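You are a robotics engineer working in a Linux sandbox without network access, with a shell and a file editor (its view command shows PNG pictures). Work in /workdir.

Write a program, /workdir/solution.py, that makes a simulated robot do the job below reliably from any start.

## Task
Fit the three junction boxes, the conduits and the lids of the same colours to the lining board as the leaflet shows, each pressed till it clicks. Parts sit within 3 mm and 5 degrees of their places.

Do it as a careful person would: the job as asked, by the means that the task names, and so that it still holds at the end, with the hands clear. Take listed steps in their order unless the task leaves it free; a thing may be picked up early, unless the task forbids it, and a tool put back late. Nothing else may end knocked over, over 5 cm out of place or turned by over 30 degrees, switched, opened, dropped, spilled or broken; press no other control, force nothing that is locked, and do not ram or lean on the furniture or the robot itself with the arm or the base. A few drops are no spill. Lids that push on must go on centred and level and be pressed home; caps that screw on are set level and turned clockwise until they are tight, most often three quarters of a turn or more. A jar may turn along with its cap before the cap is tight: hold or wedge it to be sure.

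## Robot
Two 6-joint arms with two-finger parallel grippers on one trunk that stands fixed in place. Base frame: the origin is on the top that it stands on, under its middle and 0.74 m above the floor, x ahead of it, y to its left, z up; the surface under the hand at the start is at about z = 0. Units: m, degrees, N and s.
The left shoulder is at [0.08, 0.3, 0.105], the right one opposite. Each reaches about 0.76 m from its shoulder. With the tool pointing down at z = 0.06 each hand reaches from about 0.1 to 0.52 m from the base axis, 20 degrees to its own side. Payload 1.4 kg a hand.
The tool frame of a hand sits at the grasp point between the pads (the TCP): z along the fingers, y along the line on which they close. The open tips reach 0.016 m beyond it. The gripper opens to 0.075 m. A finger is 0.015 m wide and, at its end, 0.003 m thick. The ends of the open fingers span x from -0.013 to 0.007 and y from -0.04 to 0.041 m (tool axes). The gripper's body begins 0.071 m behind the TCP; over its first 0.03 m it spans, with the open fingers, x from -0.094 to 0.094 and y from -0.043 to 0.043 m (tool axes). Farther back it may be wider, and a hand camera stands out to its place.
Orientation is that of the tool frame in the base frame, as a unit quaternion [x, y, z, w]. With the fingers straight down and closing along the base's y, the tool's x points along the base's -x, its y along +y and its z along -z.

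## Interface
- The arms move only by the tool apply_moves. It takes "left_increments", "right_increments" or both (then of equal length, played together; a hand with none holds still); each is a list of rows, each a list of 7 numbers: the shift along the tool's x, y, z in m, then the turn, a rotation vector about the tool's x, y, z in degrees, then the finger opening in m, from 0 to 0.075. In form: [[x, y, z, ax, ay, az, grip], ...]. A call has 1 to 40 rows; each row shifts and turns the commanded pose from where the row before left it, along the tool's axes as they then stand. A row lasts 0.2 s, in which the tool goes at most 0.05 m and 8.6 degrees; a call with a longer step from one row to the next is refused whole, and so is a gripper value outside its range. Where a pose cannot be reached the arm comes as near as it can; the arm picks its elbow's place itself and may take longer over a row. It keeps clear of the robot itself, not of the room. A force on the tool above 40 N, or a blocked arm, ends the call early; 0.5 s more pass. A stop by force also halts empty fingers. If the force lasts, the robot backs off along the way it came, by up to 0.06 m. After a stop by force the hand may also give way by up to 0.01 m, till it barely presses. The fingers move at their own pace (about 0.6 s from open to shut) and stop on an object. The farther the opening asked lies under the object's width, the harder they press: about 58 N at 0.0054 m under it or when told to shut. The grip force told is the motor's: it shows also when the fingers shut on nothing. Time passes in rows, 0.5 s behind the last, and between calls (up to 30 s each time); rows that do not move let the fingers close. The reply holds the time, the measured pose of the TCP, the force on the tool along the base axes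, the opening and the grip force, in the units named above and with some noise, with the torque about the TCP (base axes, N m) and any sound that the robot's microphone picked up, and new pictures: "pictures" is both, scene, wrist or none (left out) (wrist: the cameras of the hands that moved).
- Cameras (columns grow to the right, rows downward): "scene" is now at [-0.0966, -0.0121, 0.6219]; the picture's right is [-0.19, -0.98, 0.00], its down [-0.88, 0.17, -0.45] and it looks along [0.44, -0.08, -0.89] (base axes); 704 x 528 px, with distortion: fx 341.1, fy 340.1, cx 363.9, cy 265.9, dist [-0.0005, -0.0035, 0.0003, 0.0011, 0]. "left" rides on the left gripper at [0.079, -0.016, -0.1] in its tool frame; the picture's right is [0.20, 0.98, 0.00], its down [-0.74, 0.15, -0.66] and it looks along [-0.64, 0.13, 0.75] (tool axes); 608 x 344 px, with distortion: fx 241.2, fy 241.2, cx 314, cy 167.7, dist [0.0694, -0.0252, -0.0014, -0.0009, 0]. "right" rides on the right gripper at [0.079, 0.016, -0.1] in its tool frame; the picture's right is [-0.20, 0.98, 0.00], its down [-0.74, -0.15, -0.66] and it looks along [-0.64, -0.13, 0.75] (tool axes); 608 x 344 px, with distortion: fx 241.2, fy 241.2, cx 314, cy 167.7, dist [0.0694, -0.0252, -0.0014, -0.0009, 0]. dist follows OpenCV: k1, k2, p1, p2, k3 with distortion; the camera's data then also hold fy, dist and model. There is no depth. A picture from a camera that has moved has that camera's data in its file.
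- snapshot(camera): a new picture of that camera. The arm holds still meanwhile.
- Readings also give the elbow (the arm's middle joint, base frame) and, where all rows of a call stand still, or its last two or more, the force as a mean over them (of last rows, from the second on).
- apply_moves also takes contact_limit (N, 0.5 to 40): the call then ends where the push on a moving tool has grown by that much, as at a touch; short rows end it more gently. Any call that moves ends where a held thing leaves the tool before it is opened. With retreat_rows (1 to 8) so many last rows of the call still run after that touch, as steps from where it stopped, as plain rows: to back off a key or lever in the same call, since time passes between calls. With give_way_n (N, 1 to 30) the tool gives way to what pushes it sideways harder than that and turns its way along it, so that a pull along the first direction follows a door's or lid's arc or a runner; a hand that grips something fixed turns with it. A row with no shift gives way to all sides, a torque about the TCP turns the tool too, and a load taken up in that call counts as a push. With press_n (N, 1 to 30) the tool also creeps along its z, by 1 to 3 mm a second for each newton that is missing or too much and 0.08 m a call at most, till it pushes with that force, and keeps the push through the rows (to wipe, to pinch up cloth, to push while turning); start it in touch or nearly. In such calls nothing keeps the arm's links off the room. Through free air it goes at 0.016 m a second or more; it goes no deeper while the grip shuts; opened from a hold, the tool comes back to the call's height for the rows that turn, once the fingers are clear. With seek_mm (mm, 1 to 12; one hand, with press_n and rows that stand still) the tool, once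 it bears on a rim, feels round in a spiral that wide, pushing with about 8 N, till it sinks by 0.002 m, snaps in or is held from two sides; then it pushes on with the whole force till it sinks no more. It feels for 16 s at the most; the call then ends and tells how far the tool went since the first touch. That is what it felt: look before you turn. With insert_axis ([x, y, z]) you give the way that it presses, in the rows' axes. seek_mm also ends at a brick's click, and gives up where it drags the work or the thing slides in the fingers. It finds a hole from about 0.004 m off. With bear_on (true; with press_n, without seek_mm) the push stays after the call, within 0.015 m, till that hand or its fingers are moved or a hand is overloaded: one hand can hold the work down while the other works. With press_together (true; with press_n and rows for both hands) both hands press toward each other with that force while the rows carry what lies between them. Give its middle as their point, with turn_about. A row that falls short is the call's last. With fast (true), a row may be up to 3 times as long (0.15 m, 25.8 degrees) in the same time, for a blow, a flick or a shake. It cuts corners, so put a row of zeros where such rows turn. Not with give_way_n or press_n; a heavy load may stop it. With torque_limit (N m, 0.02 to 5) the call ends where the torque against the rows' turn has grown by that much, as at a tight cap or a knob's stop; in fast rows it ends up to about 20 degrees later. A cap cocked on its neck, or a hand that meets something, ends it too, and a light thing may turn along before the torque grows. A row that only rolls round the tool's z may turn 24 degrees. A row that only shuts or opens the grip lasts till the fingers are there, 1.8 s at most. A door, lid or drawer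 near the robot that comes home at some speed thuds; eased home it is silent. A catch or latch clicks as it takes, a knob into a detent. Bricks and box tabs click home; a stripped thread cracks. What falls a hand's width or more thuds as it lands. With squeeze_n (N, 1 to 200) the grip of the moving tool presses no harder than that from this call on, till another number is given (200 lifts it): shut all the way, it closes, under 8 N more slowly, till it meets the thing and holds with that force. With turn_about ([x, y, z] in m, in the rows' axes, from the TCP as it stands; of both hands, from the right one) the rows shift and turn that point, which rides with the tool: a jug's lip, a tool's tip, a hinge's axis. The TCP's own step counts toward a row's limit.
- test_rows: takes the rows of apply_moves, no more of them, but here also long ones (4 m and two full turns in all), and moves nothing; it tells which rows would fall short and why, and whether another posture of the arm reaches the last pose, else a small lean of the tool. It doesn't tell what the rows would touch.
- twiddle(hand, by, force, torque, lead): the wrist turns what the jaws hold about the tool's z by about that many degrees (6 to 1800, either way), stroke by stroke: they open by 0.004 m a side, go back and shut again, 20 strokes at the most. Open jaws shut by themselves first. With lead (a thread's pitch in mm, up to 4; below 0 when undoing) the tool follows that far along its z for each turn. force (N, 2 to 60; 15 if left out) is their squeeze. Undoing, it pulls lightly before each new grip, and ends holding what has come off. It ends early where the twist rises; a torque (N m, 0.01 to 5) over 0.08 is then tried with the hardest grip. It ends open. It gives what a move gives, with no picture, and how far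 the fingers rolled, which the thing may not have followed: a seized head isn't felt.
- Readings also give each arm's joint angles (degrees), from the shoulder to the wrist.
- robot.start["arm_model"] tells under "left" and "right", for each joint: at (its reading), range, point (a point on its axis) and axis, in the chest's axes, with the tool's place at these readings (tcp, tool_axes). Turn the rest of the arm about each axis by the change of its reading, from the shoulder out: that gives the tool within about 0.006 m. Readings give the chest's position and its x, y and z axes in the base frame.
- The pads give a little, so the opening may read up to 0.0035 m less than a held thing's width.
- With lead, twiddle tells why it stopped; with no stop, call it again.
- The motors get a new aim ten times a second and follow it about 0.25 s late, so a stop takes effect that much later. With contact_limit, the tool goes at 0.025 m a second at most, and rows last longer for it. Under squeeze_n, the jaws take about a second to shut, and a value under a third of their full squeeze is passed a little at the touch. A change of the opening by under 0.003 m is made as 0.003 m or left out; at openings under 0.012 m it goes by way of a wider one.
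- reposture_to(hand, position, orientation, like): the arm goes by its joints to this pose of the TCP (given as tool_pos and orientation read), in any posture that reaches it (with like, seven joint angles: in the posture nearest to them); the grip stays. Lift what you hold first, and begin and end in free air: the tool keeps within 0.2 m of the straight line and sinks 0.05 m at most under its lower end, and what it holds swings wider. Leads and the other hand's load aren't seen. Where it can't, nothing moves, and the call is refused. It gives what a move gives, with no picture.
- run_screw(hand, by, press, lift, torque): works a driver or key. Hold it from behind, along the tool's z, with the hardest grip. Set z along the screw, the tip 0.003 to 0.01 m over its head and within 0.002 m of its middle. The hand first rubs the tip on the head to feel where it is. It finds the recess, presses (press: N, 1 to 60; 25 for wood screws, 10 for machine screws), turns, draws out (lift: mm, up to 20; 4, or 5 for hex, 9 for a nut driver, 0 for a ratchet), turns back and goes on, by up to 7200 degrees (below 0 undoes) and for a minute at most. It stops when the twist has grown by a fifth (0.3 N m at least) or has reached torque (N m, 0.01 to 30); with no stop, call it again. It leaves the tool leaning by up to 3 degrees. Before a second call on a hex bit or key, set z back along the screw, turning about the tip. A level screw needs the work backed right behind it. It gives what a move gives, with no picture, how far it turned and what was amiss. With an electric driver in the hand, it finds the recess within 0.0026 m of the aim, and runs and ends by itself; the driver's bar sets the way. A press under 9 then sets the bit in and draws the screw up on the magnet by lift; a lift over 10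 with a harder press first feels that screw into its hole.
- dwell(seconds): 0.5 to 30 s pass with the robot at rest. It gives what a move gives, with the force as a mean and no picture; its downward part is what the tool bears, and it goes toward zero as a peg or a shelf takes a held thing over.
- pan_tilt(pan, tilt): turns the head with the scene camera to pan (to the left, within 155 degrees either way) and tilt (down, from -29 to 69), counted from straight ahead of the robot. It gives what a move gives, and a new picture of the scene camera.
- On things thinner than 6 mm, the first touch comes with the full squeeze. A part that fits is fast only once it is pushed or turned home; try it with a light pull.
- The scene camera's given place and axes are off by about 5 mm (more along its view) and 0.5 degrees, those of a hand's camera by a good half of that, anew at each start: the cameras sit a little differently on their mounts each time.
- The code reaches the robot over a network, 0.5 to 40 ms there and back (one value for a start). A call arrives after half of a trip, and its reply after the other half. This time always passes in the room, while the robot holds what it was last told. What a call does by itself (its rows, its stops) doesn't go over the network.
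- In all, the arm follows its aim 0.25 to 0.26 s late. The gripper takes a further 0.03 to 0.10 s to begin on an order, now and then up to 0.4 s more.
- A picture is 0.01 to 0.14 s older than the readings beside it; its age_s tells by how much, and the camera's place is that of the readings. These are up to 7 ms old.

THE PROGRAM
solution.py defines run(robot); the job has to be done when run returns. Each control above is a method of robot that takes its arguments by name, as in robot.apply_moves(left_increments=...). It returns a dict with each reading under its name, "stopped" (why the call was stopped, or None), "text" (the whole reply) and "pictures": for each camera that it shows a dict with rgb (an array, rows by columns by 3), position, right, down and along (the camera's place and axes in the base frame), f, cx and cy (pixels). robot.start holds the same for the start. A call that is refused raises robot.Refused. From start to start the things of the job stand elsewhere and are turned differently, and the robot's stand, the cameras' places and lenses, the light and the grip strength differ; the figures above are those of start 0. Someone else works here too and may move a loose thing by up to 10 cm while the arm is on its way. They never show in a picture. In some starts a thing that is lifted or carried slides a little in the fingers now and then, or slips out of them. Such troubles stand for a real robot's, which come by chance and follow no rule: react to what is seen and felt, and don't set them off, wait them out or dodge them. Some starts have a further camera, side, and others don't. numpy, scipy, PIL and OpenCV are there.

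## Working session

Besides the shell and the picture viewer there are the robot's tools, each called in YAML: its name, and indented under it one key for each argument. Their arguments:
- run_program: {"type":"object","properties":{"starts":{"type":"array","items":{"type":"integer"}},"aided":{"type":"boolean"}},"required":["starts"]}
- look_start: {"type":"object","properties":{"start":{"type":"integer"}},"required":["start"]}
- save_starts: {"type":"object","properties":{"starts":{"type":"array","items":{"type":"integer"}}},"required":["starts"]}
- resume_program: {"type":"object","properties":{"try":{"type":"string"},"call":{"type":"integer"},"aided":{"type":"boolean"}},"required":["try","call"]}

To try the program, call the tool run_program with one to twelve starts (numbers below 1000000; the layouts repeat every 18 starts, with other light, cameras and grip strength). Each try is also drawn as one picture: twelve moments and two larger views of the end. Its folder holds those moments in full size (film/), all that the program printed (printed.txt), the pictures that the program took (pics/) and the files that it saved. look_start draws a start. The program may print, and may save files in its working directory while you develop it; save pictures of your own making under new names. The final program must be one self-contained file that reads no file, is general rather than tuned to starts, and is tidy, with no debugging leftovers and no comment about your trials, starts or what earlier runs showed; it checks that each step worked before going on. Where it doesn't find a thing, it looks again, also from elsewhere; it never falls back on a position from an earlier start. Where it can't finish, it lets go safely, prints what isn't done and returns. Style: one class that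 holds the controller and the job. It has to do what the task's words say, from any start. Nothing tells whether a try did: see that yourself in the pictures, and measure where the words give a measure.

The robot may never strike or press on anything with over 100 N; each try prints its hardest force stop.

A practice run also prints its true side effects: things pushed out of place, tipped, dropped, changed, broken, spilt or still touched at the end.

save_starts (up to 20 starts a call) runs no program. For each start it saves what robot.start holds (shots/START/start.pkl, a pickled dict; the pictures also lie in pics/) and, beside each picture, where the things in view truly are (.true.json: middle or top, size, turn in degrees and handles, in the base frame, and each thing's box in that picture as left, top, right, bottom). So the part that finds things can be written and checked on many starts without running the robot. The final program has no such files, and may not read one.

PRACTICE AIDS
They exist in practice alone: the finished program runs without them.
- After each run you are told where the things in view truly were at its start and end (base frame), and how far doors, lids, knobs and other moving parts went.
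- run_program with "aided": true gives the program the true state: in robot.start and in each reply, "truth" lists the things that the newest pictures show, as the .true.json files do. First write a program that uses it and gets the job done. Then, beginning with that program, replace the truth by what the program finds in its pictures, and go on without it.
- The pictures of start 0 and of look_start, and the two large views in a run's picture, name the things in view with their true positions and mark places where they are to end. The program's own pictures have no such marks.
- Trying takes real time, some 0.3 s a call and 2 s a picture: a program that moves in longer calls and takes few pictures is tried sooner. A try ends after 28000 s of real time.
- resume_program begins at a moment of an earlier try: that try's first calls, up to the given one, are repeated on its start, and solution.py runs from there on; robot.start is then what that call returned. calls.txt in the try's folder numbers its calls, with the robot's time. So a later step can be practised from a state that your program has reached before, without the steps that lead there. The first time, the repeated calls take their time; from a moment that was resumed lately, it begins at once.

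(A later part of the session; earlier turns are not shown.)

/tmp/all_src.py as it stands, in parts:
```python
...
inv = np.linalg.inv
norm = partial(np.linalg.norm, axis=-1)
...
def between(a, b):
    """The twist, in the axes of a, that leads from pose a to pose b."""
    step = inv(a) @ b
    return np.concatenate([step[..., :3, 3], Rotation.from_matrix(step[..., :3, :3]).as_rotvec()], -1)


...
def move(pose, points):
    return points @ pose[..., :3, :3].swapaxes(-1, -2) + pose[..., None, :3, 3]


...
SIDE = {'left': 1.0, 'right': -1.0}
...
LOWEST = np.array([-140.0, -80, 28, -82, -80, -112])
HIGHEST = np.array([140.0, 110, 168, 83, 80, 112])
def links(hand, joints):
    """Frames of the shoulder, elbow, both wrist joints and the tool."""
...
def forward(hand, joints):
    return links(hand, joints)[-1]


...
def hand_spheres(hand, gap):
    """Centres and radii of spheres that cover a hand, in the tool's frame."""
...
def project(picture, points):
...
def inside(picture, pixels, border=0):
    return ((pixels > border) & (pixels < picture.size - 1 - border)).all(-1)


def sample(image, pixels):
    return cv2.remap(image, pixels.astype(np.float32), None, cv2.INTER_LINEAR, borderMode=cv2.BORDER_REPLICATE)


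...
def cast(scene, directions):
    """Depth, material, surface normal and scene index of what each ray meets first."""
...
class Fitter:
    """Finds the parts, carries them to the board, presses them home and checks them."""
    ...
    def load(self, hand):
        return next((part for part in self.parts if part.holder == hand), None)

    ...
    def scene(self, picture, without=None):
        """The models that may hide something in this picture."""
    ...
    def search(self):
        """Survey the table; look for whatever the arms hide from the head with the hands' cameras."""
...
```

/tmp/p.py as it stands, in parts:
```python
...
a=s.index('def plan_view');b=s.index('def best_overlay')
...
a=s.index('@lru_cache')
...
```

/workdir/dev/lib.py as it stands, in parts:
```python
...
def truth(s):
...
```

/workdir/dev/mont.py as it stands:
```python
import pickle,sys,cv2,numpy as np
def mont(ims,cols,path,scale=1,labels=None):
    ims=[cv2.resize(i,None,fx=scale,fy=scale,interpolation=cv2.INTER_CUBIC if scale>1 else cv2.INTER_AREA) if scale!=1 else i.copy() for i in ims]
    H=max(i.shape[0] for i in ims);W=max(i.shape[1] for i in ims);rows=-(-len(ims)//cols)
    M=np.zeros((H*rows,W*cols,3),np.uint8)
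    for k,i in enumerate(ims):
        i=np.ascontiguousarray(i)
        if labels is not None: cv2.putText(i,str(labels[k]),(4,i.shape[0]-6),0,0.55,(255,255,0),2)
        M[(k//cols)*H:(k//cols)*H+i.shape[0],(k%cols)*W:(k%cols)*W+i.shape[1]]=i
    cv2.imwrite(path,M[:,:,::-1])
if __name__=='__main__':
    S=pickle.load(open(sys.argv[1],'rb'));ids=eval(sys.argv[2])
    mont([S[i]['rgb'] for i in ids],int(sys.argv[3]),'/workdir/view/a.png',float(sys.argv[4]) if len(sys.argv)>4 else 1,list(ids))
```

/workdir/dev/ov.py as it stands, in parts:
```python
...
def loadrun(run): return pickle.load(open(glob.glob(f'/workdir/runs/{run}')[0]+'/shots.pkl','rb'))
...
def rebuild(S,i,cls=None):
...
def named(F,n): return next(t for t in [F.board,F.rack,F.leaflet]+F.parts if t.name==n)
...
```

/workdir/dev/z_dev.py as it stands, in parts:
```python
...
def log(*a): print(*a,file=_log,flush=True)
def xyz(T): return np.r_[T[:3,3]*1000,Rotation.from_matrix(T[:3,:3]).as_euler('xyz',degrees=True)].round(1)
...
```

View /workdir/view/b.png

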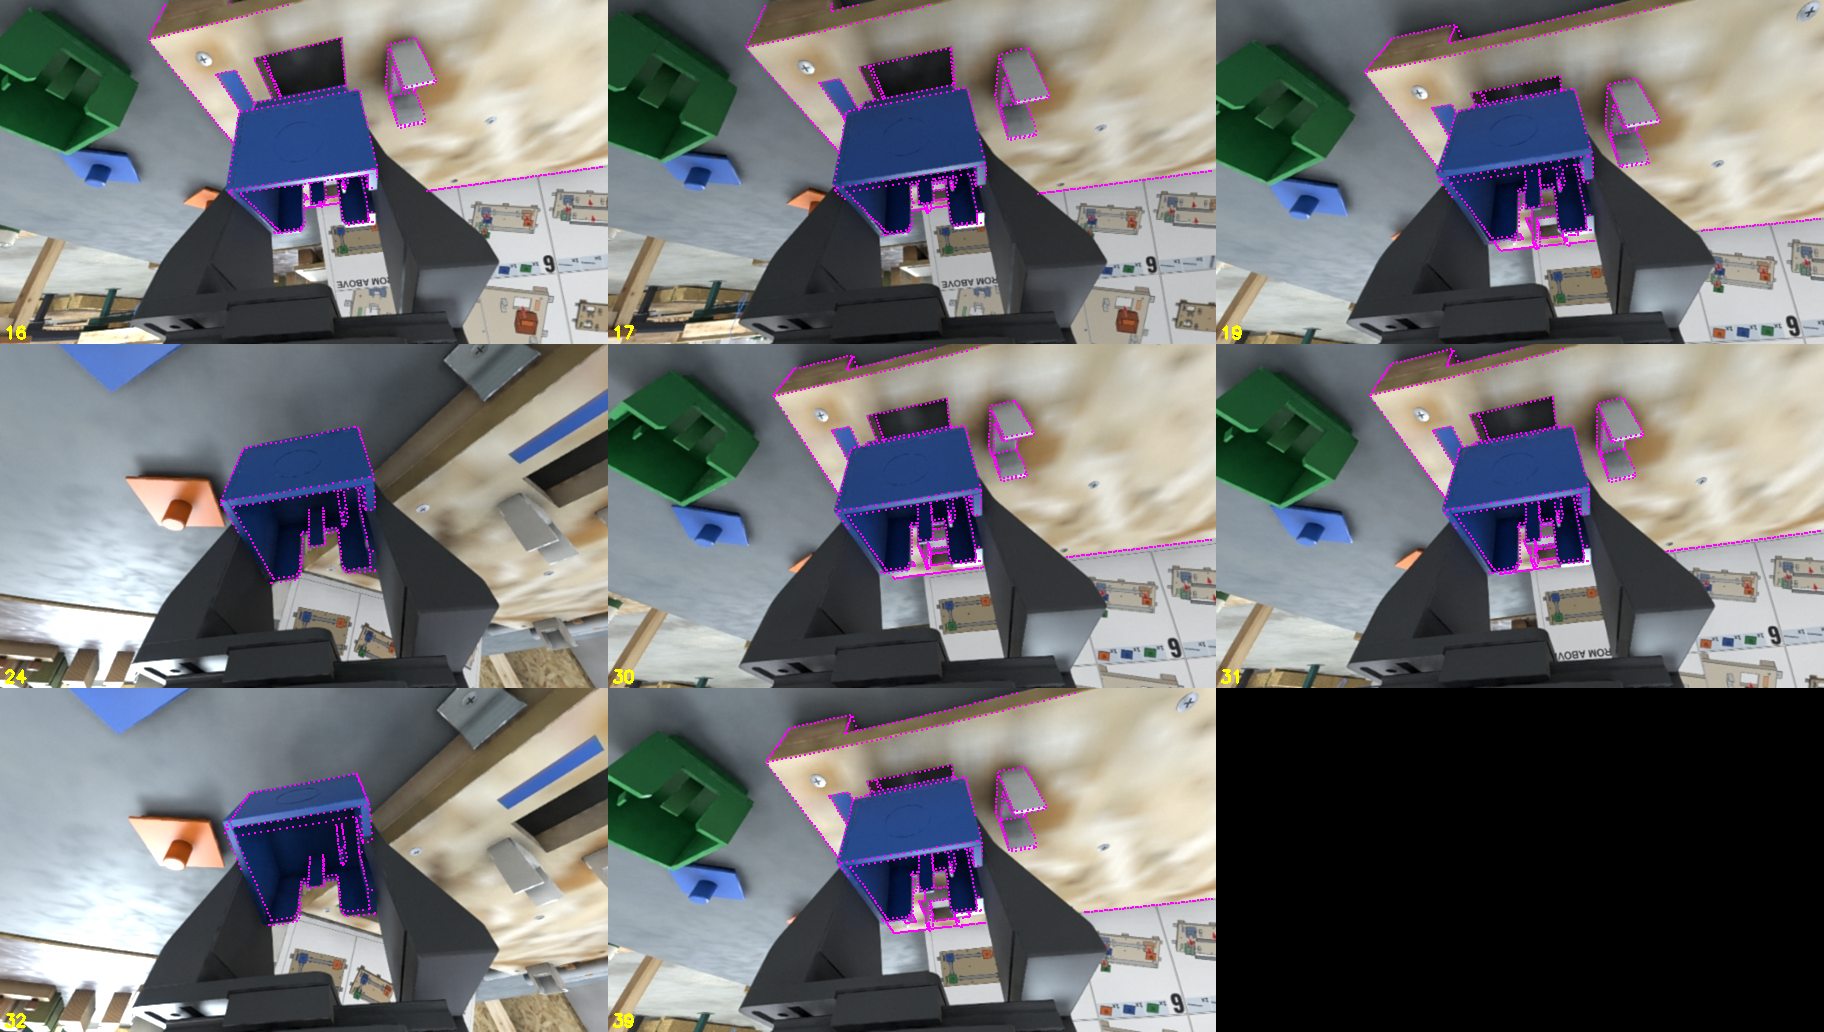

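View /workdir/view/a.png

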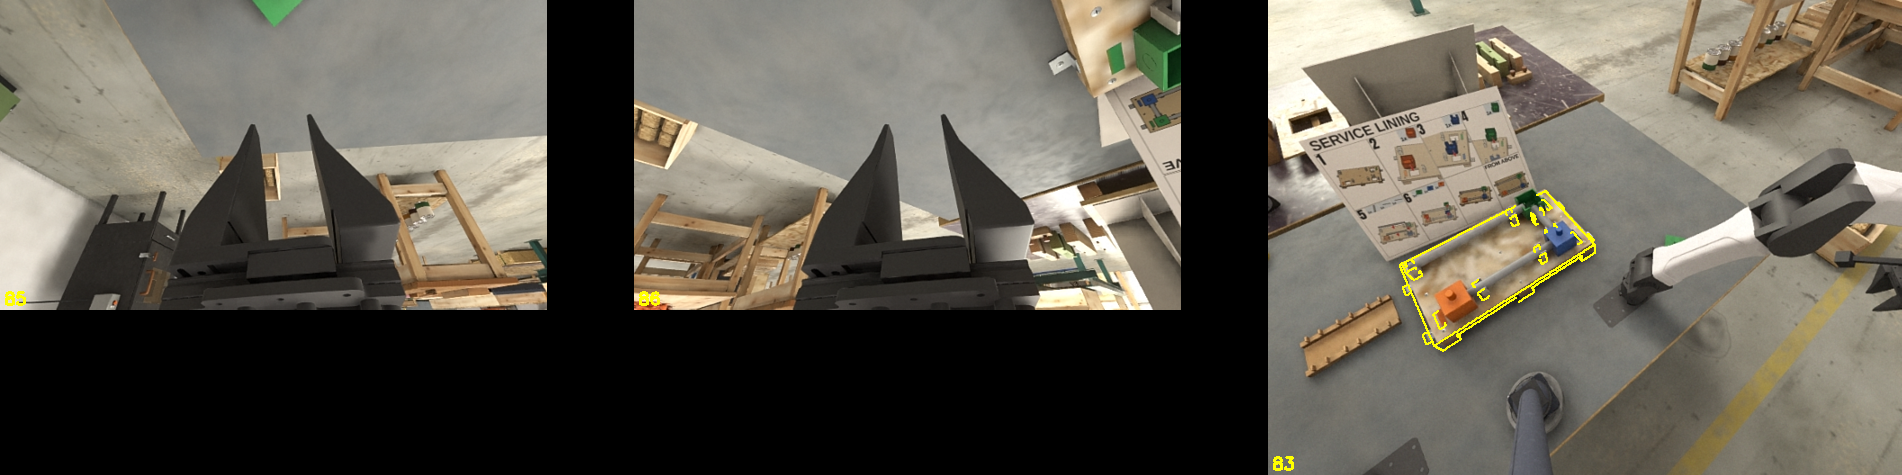

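```bash
cd /workdir && cat > dev/e6.py <<'E'
def run(robot):
    F=Fitter(robot);rng=np.random.default_rng(0);out=[]
    lo=np.array([-75,-45,105,10,-35,-110]);hi=np.array([75,15,166,82,35,110])
    for k in range(260):
        hand=('left','right')[k%2]
        q=rng.uniform(lo,hi);q[0]*=SIDE[hand]
        for _ in range(200):
            T=forward(hand,q);r=np.hypot(T[0,3]-0.06,T[1,3]-0.3*SIDE[hand])
            if -0.03<T[2,3]<0.25 and 0.2<r<0.27: break
            q=rng.uniform(lo,hi)
        d=rng.uniform([0,-30,-10,0,-15,-30],[0,5,30,35,15,30])
        Q=np.clip(q+np.linspace(0,1,25)[:,None]*d,LOWEST+2,HIGHEST-2)
        prev=F.aim[hand];rows=[]
        for T in forward(hand,Q):
            s=between(prev,T);rows.append([*s[:3].tolist(),*np.degrees(s[3:]).tolist(),0.05]);prev=T
        try: r=robot.test_rows(**{hand+'_increments':rows})
        except robot.Refused as e: r=dict(text='REF '+str(e))
        out.append((hand,Q,{a:b for a,b in r.items() if a not in('pictures','truth')}))
        if k<3: print(r['text'][:900])
    pickle.dump(out,open('probe.pkl','wb'))
E
./mk e6
```

```text
(no output)
```

run_program:
  starts: [24]
  aided: true

```text
start 24: the program ran to its end; ended at 5 s after 260 calls; force stops 0; side effects: none; picture: runs/023_start24/film.png
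truly, at the start (base frame, m): junction box middle [0.314, -0.243, 0.027], turned 86.0 degrees; box lid middle [0.35, -0.07, 0.014], turned 44.0 degrees; junction box middle [0.551, -0.225, 0.027], turned -167.0 degrees; box lid middle [0.144, -0.161, 0.014], turned -46.0 degrees; junction box middle [0.16, -0.051, 0.027], turned 176.0 degrees; box lid middle [0.12, 0.104, 0.014], turned 170.0 degrees; long conduit middle [0.357, 0.7, 0.01], turned -6.0 degrees; medium conduit middle [0.36, 0.544, 0.022], turned 0.0 degrees; short conduit middle [0.472, 0.242, 0.01], turned 3.0 degrees; leaflet middle [0.639, 0.246, 0.133], turned -90.0 degrees
truly, at the end (base frame, m): junction box middle [0.314, -0.243, 0.027], turned 86.0 degrees; box lid middle [0.35, -0.07, 0.014], turned 44.0 degrees; junction box middle [0.551, -0.225, 0.027], turned -167.0 degrees; box lid middle [0.144, -0.161, 0.014], turned -46.0 degrees; junction box middle [0.16, -0.051, 0.027], turned 176.0 degrees; box lid middle [0.12, 0.104, 0.014], turned 170.0 degrees; long conduit middle [0.357, 0.7, 0.01], turned -6.0 degrees; medium conduit middle [0.36, 0.544, 0.022], turned 0.0 degrees; short conduit middle [0.472, 0.242, 0.01], turned 3.0 degrees; leaflet middle [0.639, 0.246, 0.133], turned -90.0 degrees
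every row is in reach
right hand would fall short: row 23, 24, 25 (row 23: the arm would meet the robot's body; short by 0.01 m and 2.0 degrees; no clear posture reaches the last pose from here)
left hand would fall short: row 24, 25 (row 24: the arm would meet the robot's body; short by 0.004 m and 2.0 degrees; no clear posture reaches the last pose from here; it does with the tool turned by [14.0, 5.0, 1.0] degrees about the base axes)
```

```bash
cd /workdir/dev && export OMP_NUM_THREADS=1 && cat > t44.py <<'E'
from lib import *
O=pickle.load(open('/workdir/runs/023_start24/probe.pkl','rb'))
B=[];ok=[];kinds={}
for hand,Q,r in O:
    t=r['text']
    m=re.search(r'\(row (\d+): ([^;]*);',t)
    if m:
        kinds[m[2]]=kinds.get(m[2],0)+1
        if 'body' in m[2] and int(m[1])>1: B.append((hand,Q[int(m[1])-1],Q[int(m[1])-2]))
    elif 'every' in t: ok.append((hand,Q[-1]))
print(kinds,len(ok))
def feats(hand,q):
    sh=links(hand,q)[0];T=forward(hand,q);s=hand_spheres(hand,0.05);P=move(T,s[:,:3])
    U=move(inv(sh),P);du=np.hypot(np.hypot(U[:,0],U[:,1]),np.minimum(U[:,2],0))-s[:,3]
    Pb=P-(0.06,0.3*SIDE[hand],0);db=np.hypot(np.hypot(Pb[:,0],Pb[:,1]),np.maximum(Pb[:,2]-0.105,0))-s[:,3]
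    return du.min()*1000,du.argmin()-len(s),db.min()*1000,db.argmin()-len(s)
for h,q,p in sorted(B,key=lambda b:b[1][5]*SIDE[b[0]]): print(h[0],q.round(0),np.round(feats(h,q)),round(feats(h,p)[0]))
print('ok',np.sort([feats(h,q)[0] for h,q in ok])[:30].round())
E
python3 t44.py | cut -c1-110 | awk 'NR==1 || NR%2==0 || /ok/'
```

```text
{"the arm would meet the robot's body": 113, 'joint 4 at its end (1 is at the shoulder)': 1, 'joint 6 at its e
l [  39.  -29.  166.   34.   17. -110.] [ 65.  -4.  73. -15.] 66
l [  65.  -29.  136.   81.   19. -110.] [ 70. -15.  89. -15.] 74
r [-24. -56. 166.  48.  27. 110.] [43. -5. 61. -5.] 44
r [-52. -51. 158.  58. -36. 110.] [ 39. -13.  56. -13.] 40
l [ -55.  -49.  141.   74.   26. -106.] [ 62. -15.  76. -15.] 69
r [-64. -11. 136.  81. -16. 103.] [ 73. -13.  93. -13.] 76
r [-72. -41. 166.  26. -31.  99.] [73. -4. 91. -4.] 74
l [-33. -17. 150.  59.  15. -96.] [ 62. -15.  77. -19.] 67
r [ 73. -53. 163.  36.  -2.  91.] [76. -5. 92. -4.] 79
l [-74. -40. 153.  59.  16. -85.] [ 60. -12.  79. -12.] 66
r [ -5. -31. 140.  72.  17.  82.] [ 56. -98.  75. -98.] 60
l [-61. -35. 151.  56.   3. -81.] [ 72. -12.  90. -17.] 76
l [-48. -25. 137.  81.  13. -81.] [ 64. -19.  82. -19.] 71
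r [-71. -44. 160.  40. -31.  74.] [81. -5. 99. -5.] 85
l [ 72. -45. 155.  45.  11. -63.] [79. -9. 98. -9.] 85
r [ 17. -60. 132.  81.   6.  60.] [  58. -146.   73. -122.] 61
r [-48. -30. 155.  31.  25.  53.] [ 96.  -3. 102.  -3.] 99
r [-72. -21. 151.  41.  -3.  50.] [87. -3. 99. -3.] 89
r [ 37. -23. 155.  41.  27.  46.] [60. -3. 58. -3.] 65
l [-72.  -1. 135.  62.  -3. -35.] [67. -3. 89. -3.] 74
r [-41.  -3. 150.  28.  31.  32.] [82. -3. 73. -3.] 86
r [ 20. -39. 149.  39.  29.  32.] [49. -3. 67. -3.] 51
r [ 53.   3. 137.  58.  27.  31.] [44. -3. 64. -3.] 51
l [ 23.  15. 142.  62.  19. -25.] [ 49.  -3.  67. -86.] 53
l [ 75. -22. 153.  11.  12. -16.] [100.  -3. 109.  -3.] 103
r [-16. -51. 141.  81. -41.  15.] [ 44.  -3.  61. -98.] 47
r [-61. -35. 148.  36. -16.  12.] [45. -3. 64. -3.] 49
l [-71. -30. 142.  43.  11.  -9.] [46. -3. 65. -3.] 48
l [ 53. -40. 144.  42.  24.  -9.] [44. -3. 61. -3.] 50
r [-12. -38. 162.  24.   7.   7.] [50. -3. 39. -3.] 53
l [-39. -46. 146.  38. -25.  -3.] [50. -3. 66. -3.] 51
r [ 13. -11. 142.  44. -10.   1.] [46. -3. 66. -3.] 52
l [-10. -45. 131.  81.   4.   2.] [ 30.  -3.  81. -69.] 33
r [ -2. -48. 156.  28.   1.  -5.] [52. -3. 67. -3.] 56
l [-62. -53. 151.  59. -26.  14.] [48. -3. 57. -3.] 47
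r [ 19. -42. 141.  58. -24. -22.] [37. -3. 50. -3.] 42
l [ 64. -25. 138.  68.  13.  24.] [49. -3. 67. -3.] 55
r [ 74. -48. 158.  26. -39. -32.] [ 94.  -3. 106.  -3.] 96
l [ 63. -46. 166.  30.  -6.  37.] [69. -4. 86. -4.] 70
r [-57. -56. 166.  33.   2. -38.] [65. -4. 80. -4.] 66
r [ 31. -21. 159.  29. -21. -44.] [97. -1. 95. -3.] 100
r [ 38. -17. 154.  41.  29. -50.] [ 94.  -9. 104. -20.] 99
r [ 55. -26. 155.  38.  24. -63.] [101.  -9. 118.  -9.] 105
l [-74. -38. 160.  38. -31.  65.] [ 86.  -5. 104.  -7.] 90
l [ 22. -14. 146.  65. -11.  65.] [ 61. -95.  76. -98.] 64
r [-64. -53. 158.  54.  14. -68.] [52. -9. 69. -9.] 57
r [ 48. -44. 166.  32.  -1. -74.] [67. -4. 84. -4.] 67
l [ -4. -19. 154.  58. -12.  86.] [ 56. -10.  64. -97.] 61
r [-24. -12. 166.  44.  40. -88.] [ 49.  -5.  39. -15.] 51
l [  9. -26. 144.  69. -16.  92.] [ 64. -97.  84. -97.] 70
r [ 21. -25. 144.  70. -21. -96.] [ 58. -20.  76. -20.] 62
r [-13. -30. 150.  60.  11. -96.] [ 62. -15.  82. -15.] 70
l [-72. -21. 163.  29. -18. 109.] [ 86.  -4.  97. -13.] 87
l [-70.   2. 141.  81. -36. 110.] [ 59. -13.  80. -13.] 62
ok [43. 46. 47. 47. 48. 48. 50. 52. 56. 57. 58. 60. 60. 60. 60. 61. 62. 62. 62. 63. 66. 66. 67. 67. 68. 68. 69
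```

```bash
cd /workdir/dev && export OMP_NUM_THREADS=1 && cat > t45.py <<'E'
from lib import *
from scipy.optimize import least_squares
O=pickle.load(open('/workdir/runs/023_start24/probe.pkl','rb'))
B=[];ok=[]
for hand,Q,r in O:
    t=r['text']
    m=re.search(r'\(row (\d+): ([^;]*);',t)
    if m:
        if 'body' in m[2] and int(m[1])>1: B.append((hand,(Q[int(m[1])-1]+Q[int(m[1])-2])/2))
    elif 'every' in t: ok.append((hand,Q[-1]))
def prep(L): return np.array([forward(h,q) for h,q in L]),np.array([links(h,q)[0] for h,q in L]),np.array([SIDE[h] for h,q in L]),np.array([links(h,q)[3] for h,q in L])
PB,PO=prep(B),prep(ok)
def dist(x,P,parts=False):
    T,sh,sd,w=P;n=(len(x)-4)//4;s=x[4:].reshape(n,4)/1000
    loc=s[None,:,:3]*np.stack([sd*0+1,sd,sd*0+1],-1)[:,None]
    W=np.einsum('nij,nkj->nki',T[:,:3,:3],loc)+T[:,None,:3,3]
    U=np.einsum('nji,nkj->nki',sh[:,:3,:3],W-sh[:,None,:3,3])
    du=np.hypot(np.hypot(U[...,0]-x[3]/1000,U[...,1]),np.minimum(U[...,2]-x[2]/1000,0))-s[:,3]
    Pb=W-np.stack([sd*0+0.06,0.3*sd,sd*0],-1)[:,None]
    db=np.hypot(np.hypot(Pb[...,0],Pb[...,1]),np.maximum(Pb[...,2]-x[0]/1000,0))-s[:,3]-x[1]/1000
    if parts: return np.concatenate([du,db],1)*1000
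    return np.minimum(du,db).min(1)*1000
rng=np.random.default_rng(0)
for n in (2,3,4):
    best=None
    for k in range(12):
        x0=np.r_[60,20,0,0,np.array([[79,-16,-106,65],[-44,0,-110,110],[0,0,-20,80],[-44,0,-170,90]])[:n].ravel()]+rng.normal(0,12,4+4*n)
        r=least_squares(lambda x:np.r_[dist(x,PB),np.minimum(dist(x,PO),0),0.01*(x-x0)],x0,loss='soft_l1',f_scale=3)
        if best is None or r.cost<best.cost: best=r
    d=dist(best.x,PB);print(n,best.x.round(),'\n',np.percentile(d,[0,5,25,50,75,95,100]).round(1),np.bincount(dist(best.x,PB,True).argmin(1)),dist(best.x,PO).min())
E
python3 t45.py
```

```text
2 [  85. -100.  253.    1.  -33.   -5. -240.  236.  -43.   -0. -238.  246.] 
 [-2.7 -2.2 -1.1 -0.2  1.4  5.9 14.6] [20 84  0  4] -2.511049879522498
3 [ 141. -166.  256.   -2.   -4.  -12. -256.  209.  -43.   -0. -238.  250.  -45.   -2. -116.  264.] 
 [-2.9 -2.2 -1.  -0.2  1.3  6.3 14.7] [ 9 89  5  0  0  5] -2.2228541396778487
4 [ 144. -145.  242.   12.  -41.   -2. -238.  229.  -44.    0. -234.  231.  -44.   -3. -113.  244.  -43.    1. -240.  229.] 
 [-2.9 -2.2 -1.  -0.1  0.9  5.8 15. ] [57 20  0 26  0  0  5] -2.4369101895446166
```

```bash
cd /workdir/dev && export OMP_NUM_THREADS=1 && python3 - <<'E'
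import re
s=open('t45.py').read()
s=s[:s.index('rng=np')]+'''
rng=np.random.default_rng(0)
for n in (2,3,4):
    best=None
    c=np.r_[60,20,0,0,np.array([[79,-16,-106,65],[-44,0,-110,110],[0,0,-20,80],[-44,0,-170,90]])[:n].ravel()]
    lo=c-np.r_[60,40,1,25,[50,30,50,50]*n];hi=c+np.r_[80,50,1,25,[50,30,50,50]*n]
    for k in range(15):
        x0=np.clip(c+rng.normal(0,14,4+4*n),lo+.1,hi-.1)
        r=least_squares(lambda x:np.r_[dist(x,PB),np.minimum(dist(x,PO),0),0.01*(x-c)],x0,loss='soft_l1',f_scale=3,bounds=(lo,hi))
        if best is None or r.cost<best.cost: best=r
    d=dist(best.x,PB);print(n,best.x.round(),'\\n',np.percentile(d,[0,5,25,50,75,95,100]).round(1),np.bincount(dist(best.x,PB,True).argmin(1)),dist(best.x,PO).min())
'''
open('t45.py','w').write(s)
E
python3 t45.py
```

```text
2 [  57.    3.    1.   25.   55.  -19. -123.   63.  -41.   -4.  -89.  102.] 
 [-23.4 -16.2  -5.2   0.1   7.8  28.1  37.8] [38 69  1] -3.6654668131269745
3 [  66.    7.    1.   25.   62.  -16. -124.   57.  -17.   -9. -118.   88.  -43.   -0.  -67.   97.] 
 [-25.1 -13.8  -3.    0.2   5.2  27.5  39.5] [32 41 34  1] -19.460005337022913
4 [  48.    1.    1.   25.   62.  -16. -125.   58.  -14.  -10. -115.   87.  -42.    0.  -65.   97.  -55.    2. -220.   87.] 
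 [-24.4 -12.5  -2.3  -0.    3.9  25.4  38.9] [33 34 34  7] -17.523471769291657
```

```bash
cd /workdir/dev && export OMP_NUM_THREADS=1 && python3 ov.py 022_start27 '[13,14,16,17]' 2 1.3; python3 - <<'E'
from ov import *
S=loadrun('022_start27');F,p=rebuild(S,14)
print(xyz(F.leaflet.pose),xyz(named(F,'blue box').pose),xyz(F.board.pose))
for s in S[:3]:
    T=s['truth'];T=T['things'] if isinstance(T,dict) else T
    print([(t['name'],t['centre'],t.get('turn'),t.get('size')) for t in T if 'leaf' in t['name']])
E
ls ../runs/022_start27/film
```

```text
[558.  36.   0.   0.   0.   0.] [ 528.2 -234.8   12.     0.    -0.    80.2] [325.2  46.4  40.    0.    0.   -0.4]
[]
[]
[]
00_0s.png
01_23s.png
02_61s.png
03_99s.png
04_145s.png
05_173s.png
06_228s.png
07_236s.png
08_338s.png
09_399s.png
10_470s.png
11_553s.png
```

View /workdir/view/a.png

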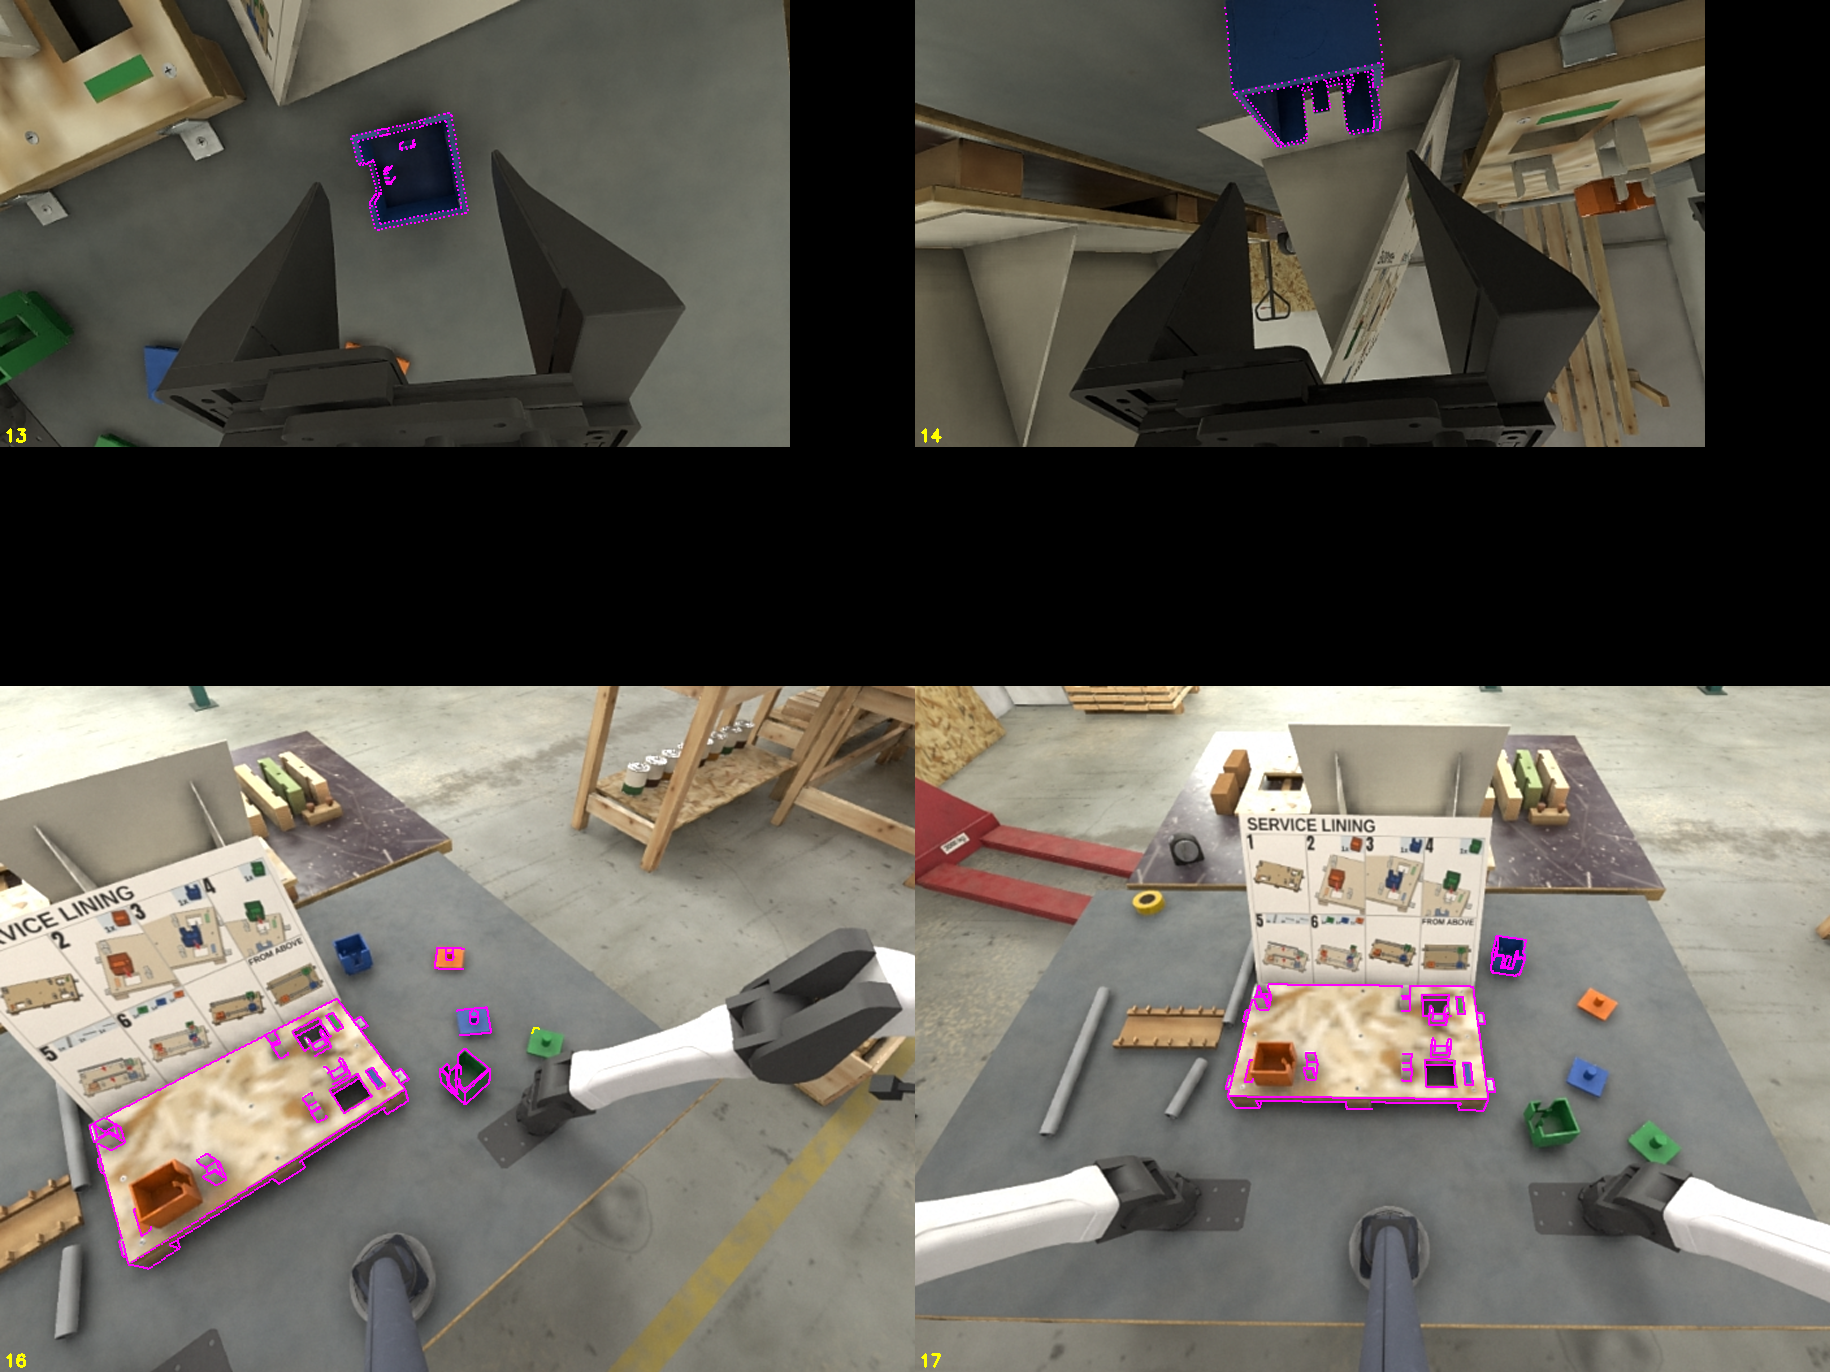

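```bash
cd /workdir/dev && export OMP_NUM_THREADS=1 && cat reg.py | head -40; cat > t46.py <<'E'
from ov import *
def overhang(picture, scene, length, dbg=None):
    pose, slides, found = scene[0][1], np.arange(-0.03, 0.0301, 0.0005), []
    eye = inv(pose)[:3, 3]
    facing = np.arctan2(eye[2], eye[1]) + np.radians(np.linspace(-50, 50, 9))
    for side in sorted((-1, 1), key=lambda side: -side * eye[0]):
        skin = move(pose, np.stack(np.broadcast_arrays(side * (length / 2 + slides[:, None]), 0.01 * np.cos(facing), 0.01 * np.sin(facing)), -1))
        pixels = project(picture, skin)
        depth = cast(scene[1:], skin.reshape(-1, 3) / skin.reshape(-1, 3)[:, 2:])[0].reshape(skin.shape[:2])
        shown = (inside(picture, pixels, 2) & (depth > skin[..., 2] - 0.004)).mean(1) > 0.7
        colours = sample(picture.sharp, pixels)
        change = np.median(norm(colours[4:] - colours[:-4]), axis=1) * shown[4:] * shown[:-4]
        first = np.argmax(change > max(0.08, 0.3 * change.max()))
        if dbg is not None: dbg.append((side,change,shown,pixels))
        if change.max() > 0.08:
            return side * slides[2 + first + change[first:first + 8].argmax()]
    return None
if __name__=='__main__':
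  ims=[];lab=[]
  for d in sorted(glob.glob('/workdir/runs/02[0-2]_start*')+glob.glob('/workdir/runs/014_start*')):
    run=os.path.basename(d)
    try: S=loadrun(run)
    except Exception: continue
    lines=[l for l in open(d+'/log.txt') if 'conduit' in l and ' sight ' in l]
    for l in lines:
        m=re.search(r'pic(\d+) #\d+ sight (\w+ conduit) (\w+) fit ([0-9. ]*) moved',l)
        if len(m[4].split())<5: continue
        i=int(m[1]);F,p=rebuild(S,i);t=named(F,m[2]);T=[T for n,T,ok in S[i]['notes'] if n==m[2]][0]
        sc=[(t.model,T)]+F.scene(p,t);dbg=[];o=overhang(p,sc,t.length,dbg)
        tr=S[i]['truth'];tr=tr['things'] if isinstance(tr,dict) else tr
        c=[x['centre'] for x in tr if x['name']==m[2]]
        e=(inv(p.pose@T)@np.r_[c[0],1])[0]*1000 if c else np.nan
        ch=dbg[-1][1];k=ch.argmax()
        print(run,i,m[2][:5],'true slide %.1f'%e,'found',o is not None and round(o*1000,1),len(dbg),'max %.2f'%ch.max(),'inner max %.3f'%ch[:max(1,int(50+(o or 0)*2000*dbg[-1][0]))].max())
        im=cv2.resize(p.rgb,None,fx=3,fy=3,interpolation=cv2.INTER_CUBIC);px=dbg[-1][3][int(round(60+(o or 0)*2000*dbg[-1][0]))]
        for u in px: cv2.circle(im,tuple(np.round((u+.5)*3-.5).astype(int).tolist()),1,(255,0,255),-1)
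        x,y=np.clip(px[4]*3,100,np.array(im.shape[1::-1])-100).astype(int);ims.append(im[y-100:y+100,x-100:x+100]);lab.append(run[2:3]+'/'+run[9:]+'/%d'%i)
  mont(ims,9,'/workdir/view/a.png',1,lab)
E
python3 t46.py
```

```text
# usage: reg.py tag runs...  -> replays all wrist sightings
from ov import *
import lib
LAST=[];_t=lib.track
def tr(*a,**k):
    r=_t(*a,**k);LAST.append(r);return r
lib.track=tr
def replay(run,only=None):
    S=loadrun(run);out={}
    for i,s in enumerate(S):
        if s['camera']=='scene' or not s['notes']: continue
        if only and not any(only in n[0] for n in s['notes']): continue
        F,p=rebuild(S,i)
        for name,T,ok in s['notes']:
            LAST.clear()
            if name=='fingers': r=F.sight_fingers(p);kind='fingers'
            else:
                t=named(F,name);t0=time.time()
                if t.holder: r=F.sight_load(p,t);kind='held '+t.kind
                elif name=='board': r=F.sight(p,t);kind='board'
                else:
                    seated=norm((inv(F.seat(t))@t.pose)[:3,3])<0.015
                    second=t.kind=='conduit' and t.doubt[0,0]<1e-6
                    if seated: t.doubt=spread(3,3)
                    r=F.sight(p,t,t.guesses[:1] if seated or second else t.guesses);kind=('seated ' if seated else 'loose ')+t.kind
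            f=max(LAST,key=lambda f:f.fit);out[run,i,name]=(kind,r,f.fit,f.pose,ok,T)
    return out
if __name__=='__main__':
    from multiprocessing import Pool
    R={}
    for o in Pool(2).map(replay,sys.argv[2:]): R.update(o)
    pickle.dump(R,open('/tmp/reg_%s.pkl'%sys.argv[1],'wb'))
    for kind in sorted({v[0] for v in R.values()}):
        V={k:v for k,v in R.items() if v[0]==kind};fit=np.array([v[2] for v in V.values()])
        d=np.array([apart(v[3],v[5])[0]*1000 if v[5] is not None else 0 for v in V.values()])
        print('%-15s n%3d fit %.3f low %d  d50 %.1f'%(kind,len(V),fit.mean(),(fit<0.5).sum(),np.median(d)),'fail',[(k[0][-2:],k[1]) for k,v in V.items() if not v[1]],'moved',[(k[0][-2:],k[1],round(x)) for (k,v),x in zip(V.items(),d) if x>3 and v[1] and v[4]])
021_start20 26 short true slide -0.8 found 2.5 1 max 0.87 inner max 0.023
021_start20 43 short true slide -6.8 found -2.5 1 max 1.13 inner max 0.025
021_start20 49 mediu true slide 3.6 found -0.5 1 max 1.05 inner max 0.023
021_start20 56 long  true slide -7.3 found 0.0 1 max 1.07 inner max 0.022
021_start22 32 short true slide -0.6 found -2.0 1 max 1.09 inner max 0.033
021_start22 41 short true slide -3.2 found 0.5 1 max 0.31 inner max 0.032
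021_start22 45 short true slide -2.0 found 2.0 1 max 0.38 inner max 0.027
021_start22 49 short true slide -1.6 found 2.5 1 max 0.50 inner max 0.030
021_start22 53 short true slide -7.3 found -3.5 1 max 0.36 inner max 0.031
021_start22 60 mediu true slide -3.2 found 2.5 1 max 1.28 inner max 0.024
021_start22 68 long  true slide -3.4 found -0.0 1 max 1.28 inner max 0.049
021_start26 31 short true slide -10.0 found -2.5 1 max 1.65 inner max 0.053
021_start26 36 mediu true slide 12.2 found 2.5 1 max 1.40 inner max 0.036
021_start26 42 long  true slide 10.6 found -0.0 1 max 1.54 inner max 0.042
022_start18 46 short true slide -13.9 found 0.0 1 max 1.26 inner max 0.020
022_start18 49 short true slide 6.1 found -2.5 1 max 0.98 inner max 0.017
022_start18 54 mediu true slide 6.1 found -0.0 1 max 1.48 inner max 0.028
022_start18 61 long  true slide 7.0 found 3.0 1 max 1.28 inner max 0.032
022_start21 31 short true slide 6.2 found 2.5 1 max 1.04 inner max 0.046
022_start21 37 mediu true slide 7.2 found -0.5 1 max 0.95 inner max 0.026
022_start21 42 long  true slide -9.5 found 0.0 1 max 1.05 inner max 0.030
022_start22 31 short true slide -3.9 found 0.0 2 max 0.63 inner max 0.027
022_start22 36 mediu true slide -8.4 found -1.5 1 max 1.19 inner max 0.027
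022_start22 44 long  true slide -5.2 found -0.0 1 max 1.05 inner max 0.045
022_start27 38 short true slide 0.7 found -0.5 1 max 1.26 inner max 0.033
022_start27 45 mediu true slide 17.3 found 16.5 1 max 0.86 inner max 0.020
022_start31 48 short true slide 0.3 found -1.0 1 max 1.42 inner max 0.033
022_start31 53 mediu true slide 3.9 found -0.5 1 max 1.14 inner max 0.026
022_start31 58 long  true slide -3.7 found 1.0 1 max 1.29 inner max 0.033
```

View /workdir/view/a.png

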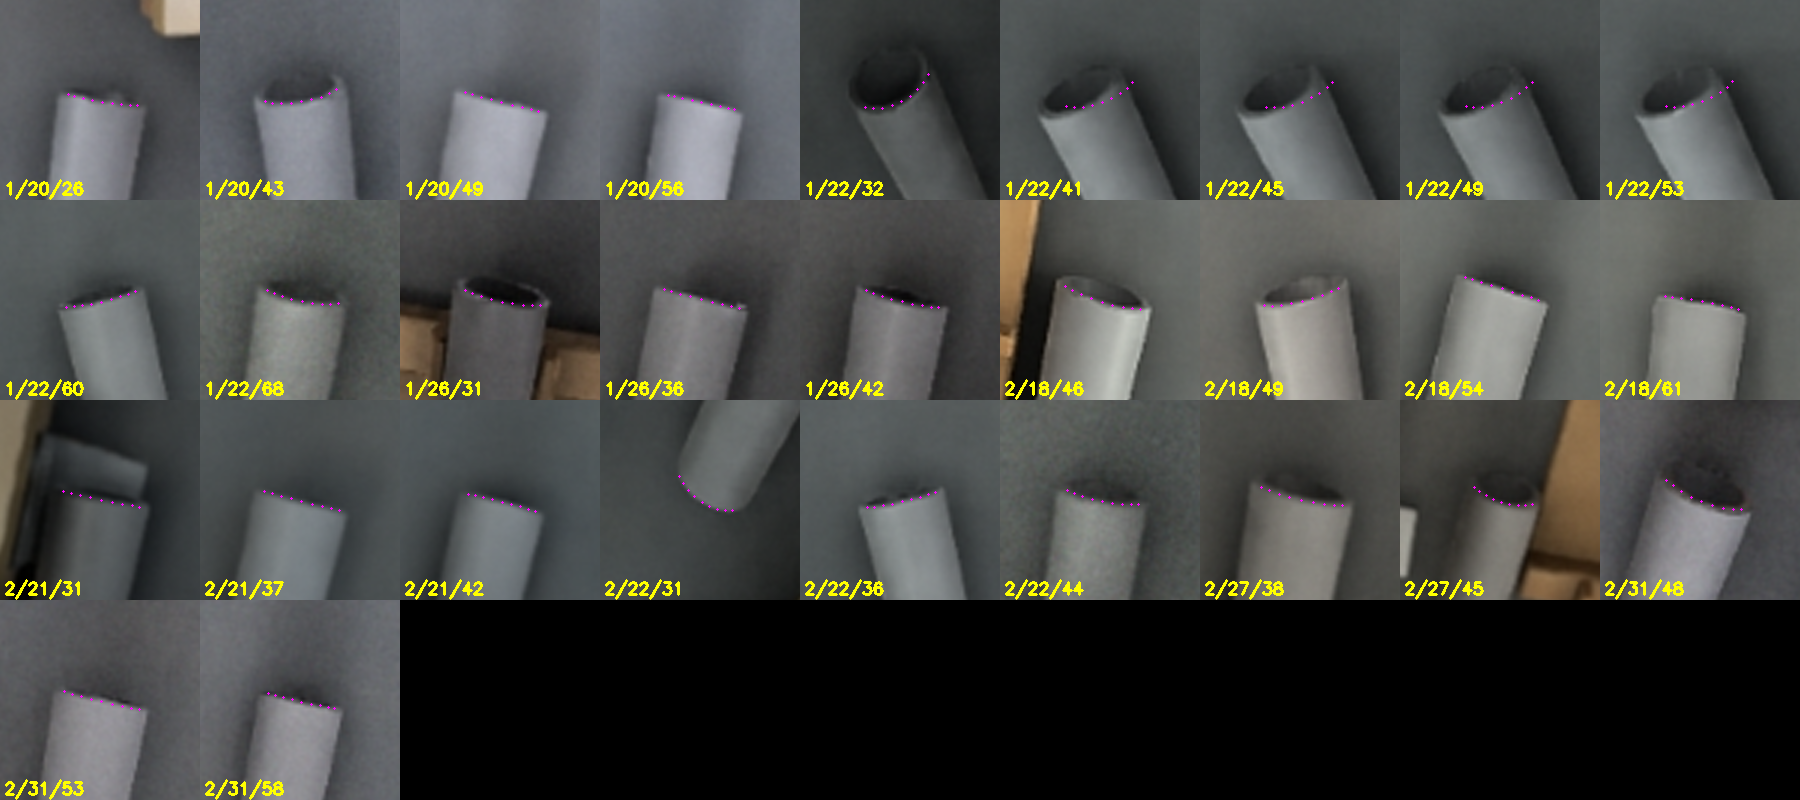

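```bash
cd /workdir/dev && export OMP_NUM_THREADS=1 && cat > t47.py <<'E'
from ov import *
def ends(picture, scene, length):
    pose, slides, found = scene[0][1], np.arange(-0.03, 0.0301, 0.0005), []
    eye = inv(pose)[:3, 3]
    facing = np.arctan2(eye[2], eye[1]) + np.radians(np.linspace(-50, 50, 9))
    for side in sorted((-1, 1), key=lambda side: -side * eye[0]):
        skin = move(pose, np.stack(np.broadcast_arrays(side * (length / 2 + slides[:, None]), 0.01 * np.cos(facing), 0.01 * np.sin(facing)), -1))
        pixels = project(picture, skin)
        depth = cast(scene[1:], skin.reshape(-1, 3) / skin.reshape(-1, 3)[:, 2:])[0].reshape(skin.shape[:2])
        shown = (inside(picture, pixels, 2) & (depth > skin[..., 2] - 0.004)).mean(1) > 0.7
        colours = sample(picture.sharp, pixels)
        change = np.median(norm(colours[4:] - colours[:-4]), axis=1) * shown[4:] * shown[:-4]
        first = np.argmax(change > max(0.08, 0.3 * change.max()))
        found.append((round(1000*slides[2 + first + change[first:first + 8].argmax()],1) if change.max() > 0.08 else None, round(np.degrees(np.arctan2(side*eye[0]-length/2,norm(eye[1:]))))))
    return found
for d in sorted(glob.glob('/workdir/runs/022_start*')):
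    run=os.path.basename(d);S=loadrun(run)
    for l in open(d+'/log.txt'):
        m=re.search(r'pic(\d+) #\d+ sight (\w+ conduit) (\w+) fit ([0-9. ]*) moved',l)
        if not m or len(m[4].split())<5: continue
        i=int(m[1]);F,p=rebuild(S,i);t=named(F,m[2]);T=[T for n,T,ok in S[i]['notes'] if n==m[2]][0]
        print(run,i,m[2][:5],ends(p,[(t.model,T)]+F.scene(p,t),t.length),'z %.1f'%((p.pose@T)[2,3]*1000))
print([(t['name'],t['size']) for t in truth(0) if 'cond' in t['name']])
E
python3 t47.py
```

```text
022_start18 46 short [(np.float64(0.0), 11), (np.float64(0.0), -40)] z 9.5
022_start18 49 short [(np.float64(-2.5), 12), (np.float64(0.5), -39)] z 11.4
022_start18 54 mediu [(np.float64(0.0), 0), (None, -52)] z 10.7
022_start18 61 long  [(np.float64(-3.0), -6), (None, -57)] z 20.2
022_start21 31 short [(np.float64(-2.5), 2), (np.float64(0.0), -32)] z 11.4
022_start21 37 mediu [(np.float64(0.5), 2), (None, -53)] z 24.0
022_start21 42 long  [(np.float64(0.0), -2), (None, -57)] z 10.7
022_start22 31 short [(None, 4), (np.float64(0.0), -34)] z 11.0
022_start22 36 mediu [(np.float64(1.5), 6), (None, -53)] z 19.1
022_start22 44 long  [(np.float64(0.0), 13), (None, -63)] z 13.7
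022_start27 38 short [(np.float64(-0.5), 10), (np.float64(0.0), -39)] z 11.0
022_start27 45 mediu [(np.float64(-16.5), 23), (None, -60)] z 10.8
022_start31 48 short [(np.float64(1.0), 19), (np.float64(0.5), -46)] z 13.1
022_start31 53 mediu [(np.float64(0.5), 3), (None, -53)] z 24.1
022_start31 58 long  [(np.float64(1.0), 3), (None, -59)] z 9.9
[('long conduit', [0.292, 0.02, 0.02]), ('medium conduit', [0.224, 0.02, 0.02]), ('short conduit', [0.02, 0.104, 0.02])]
```

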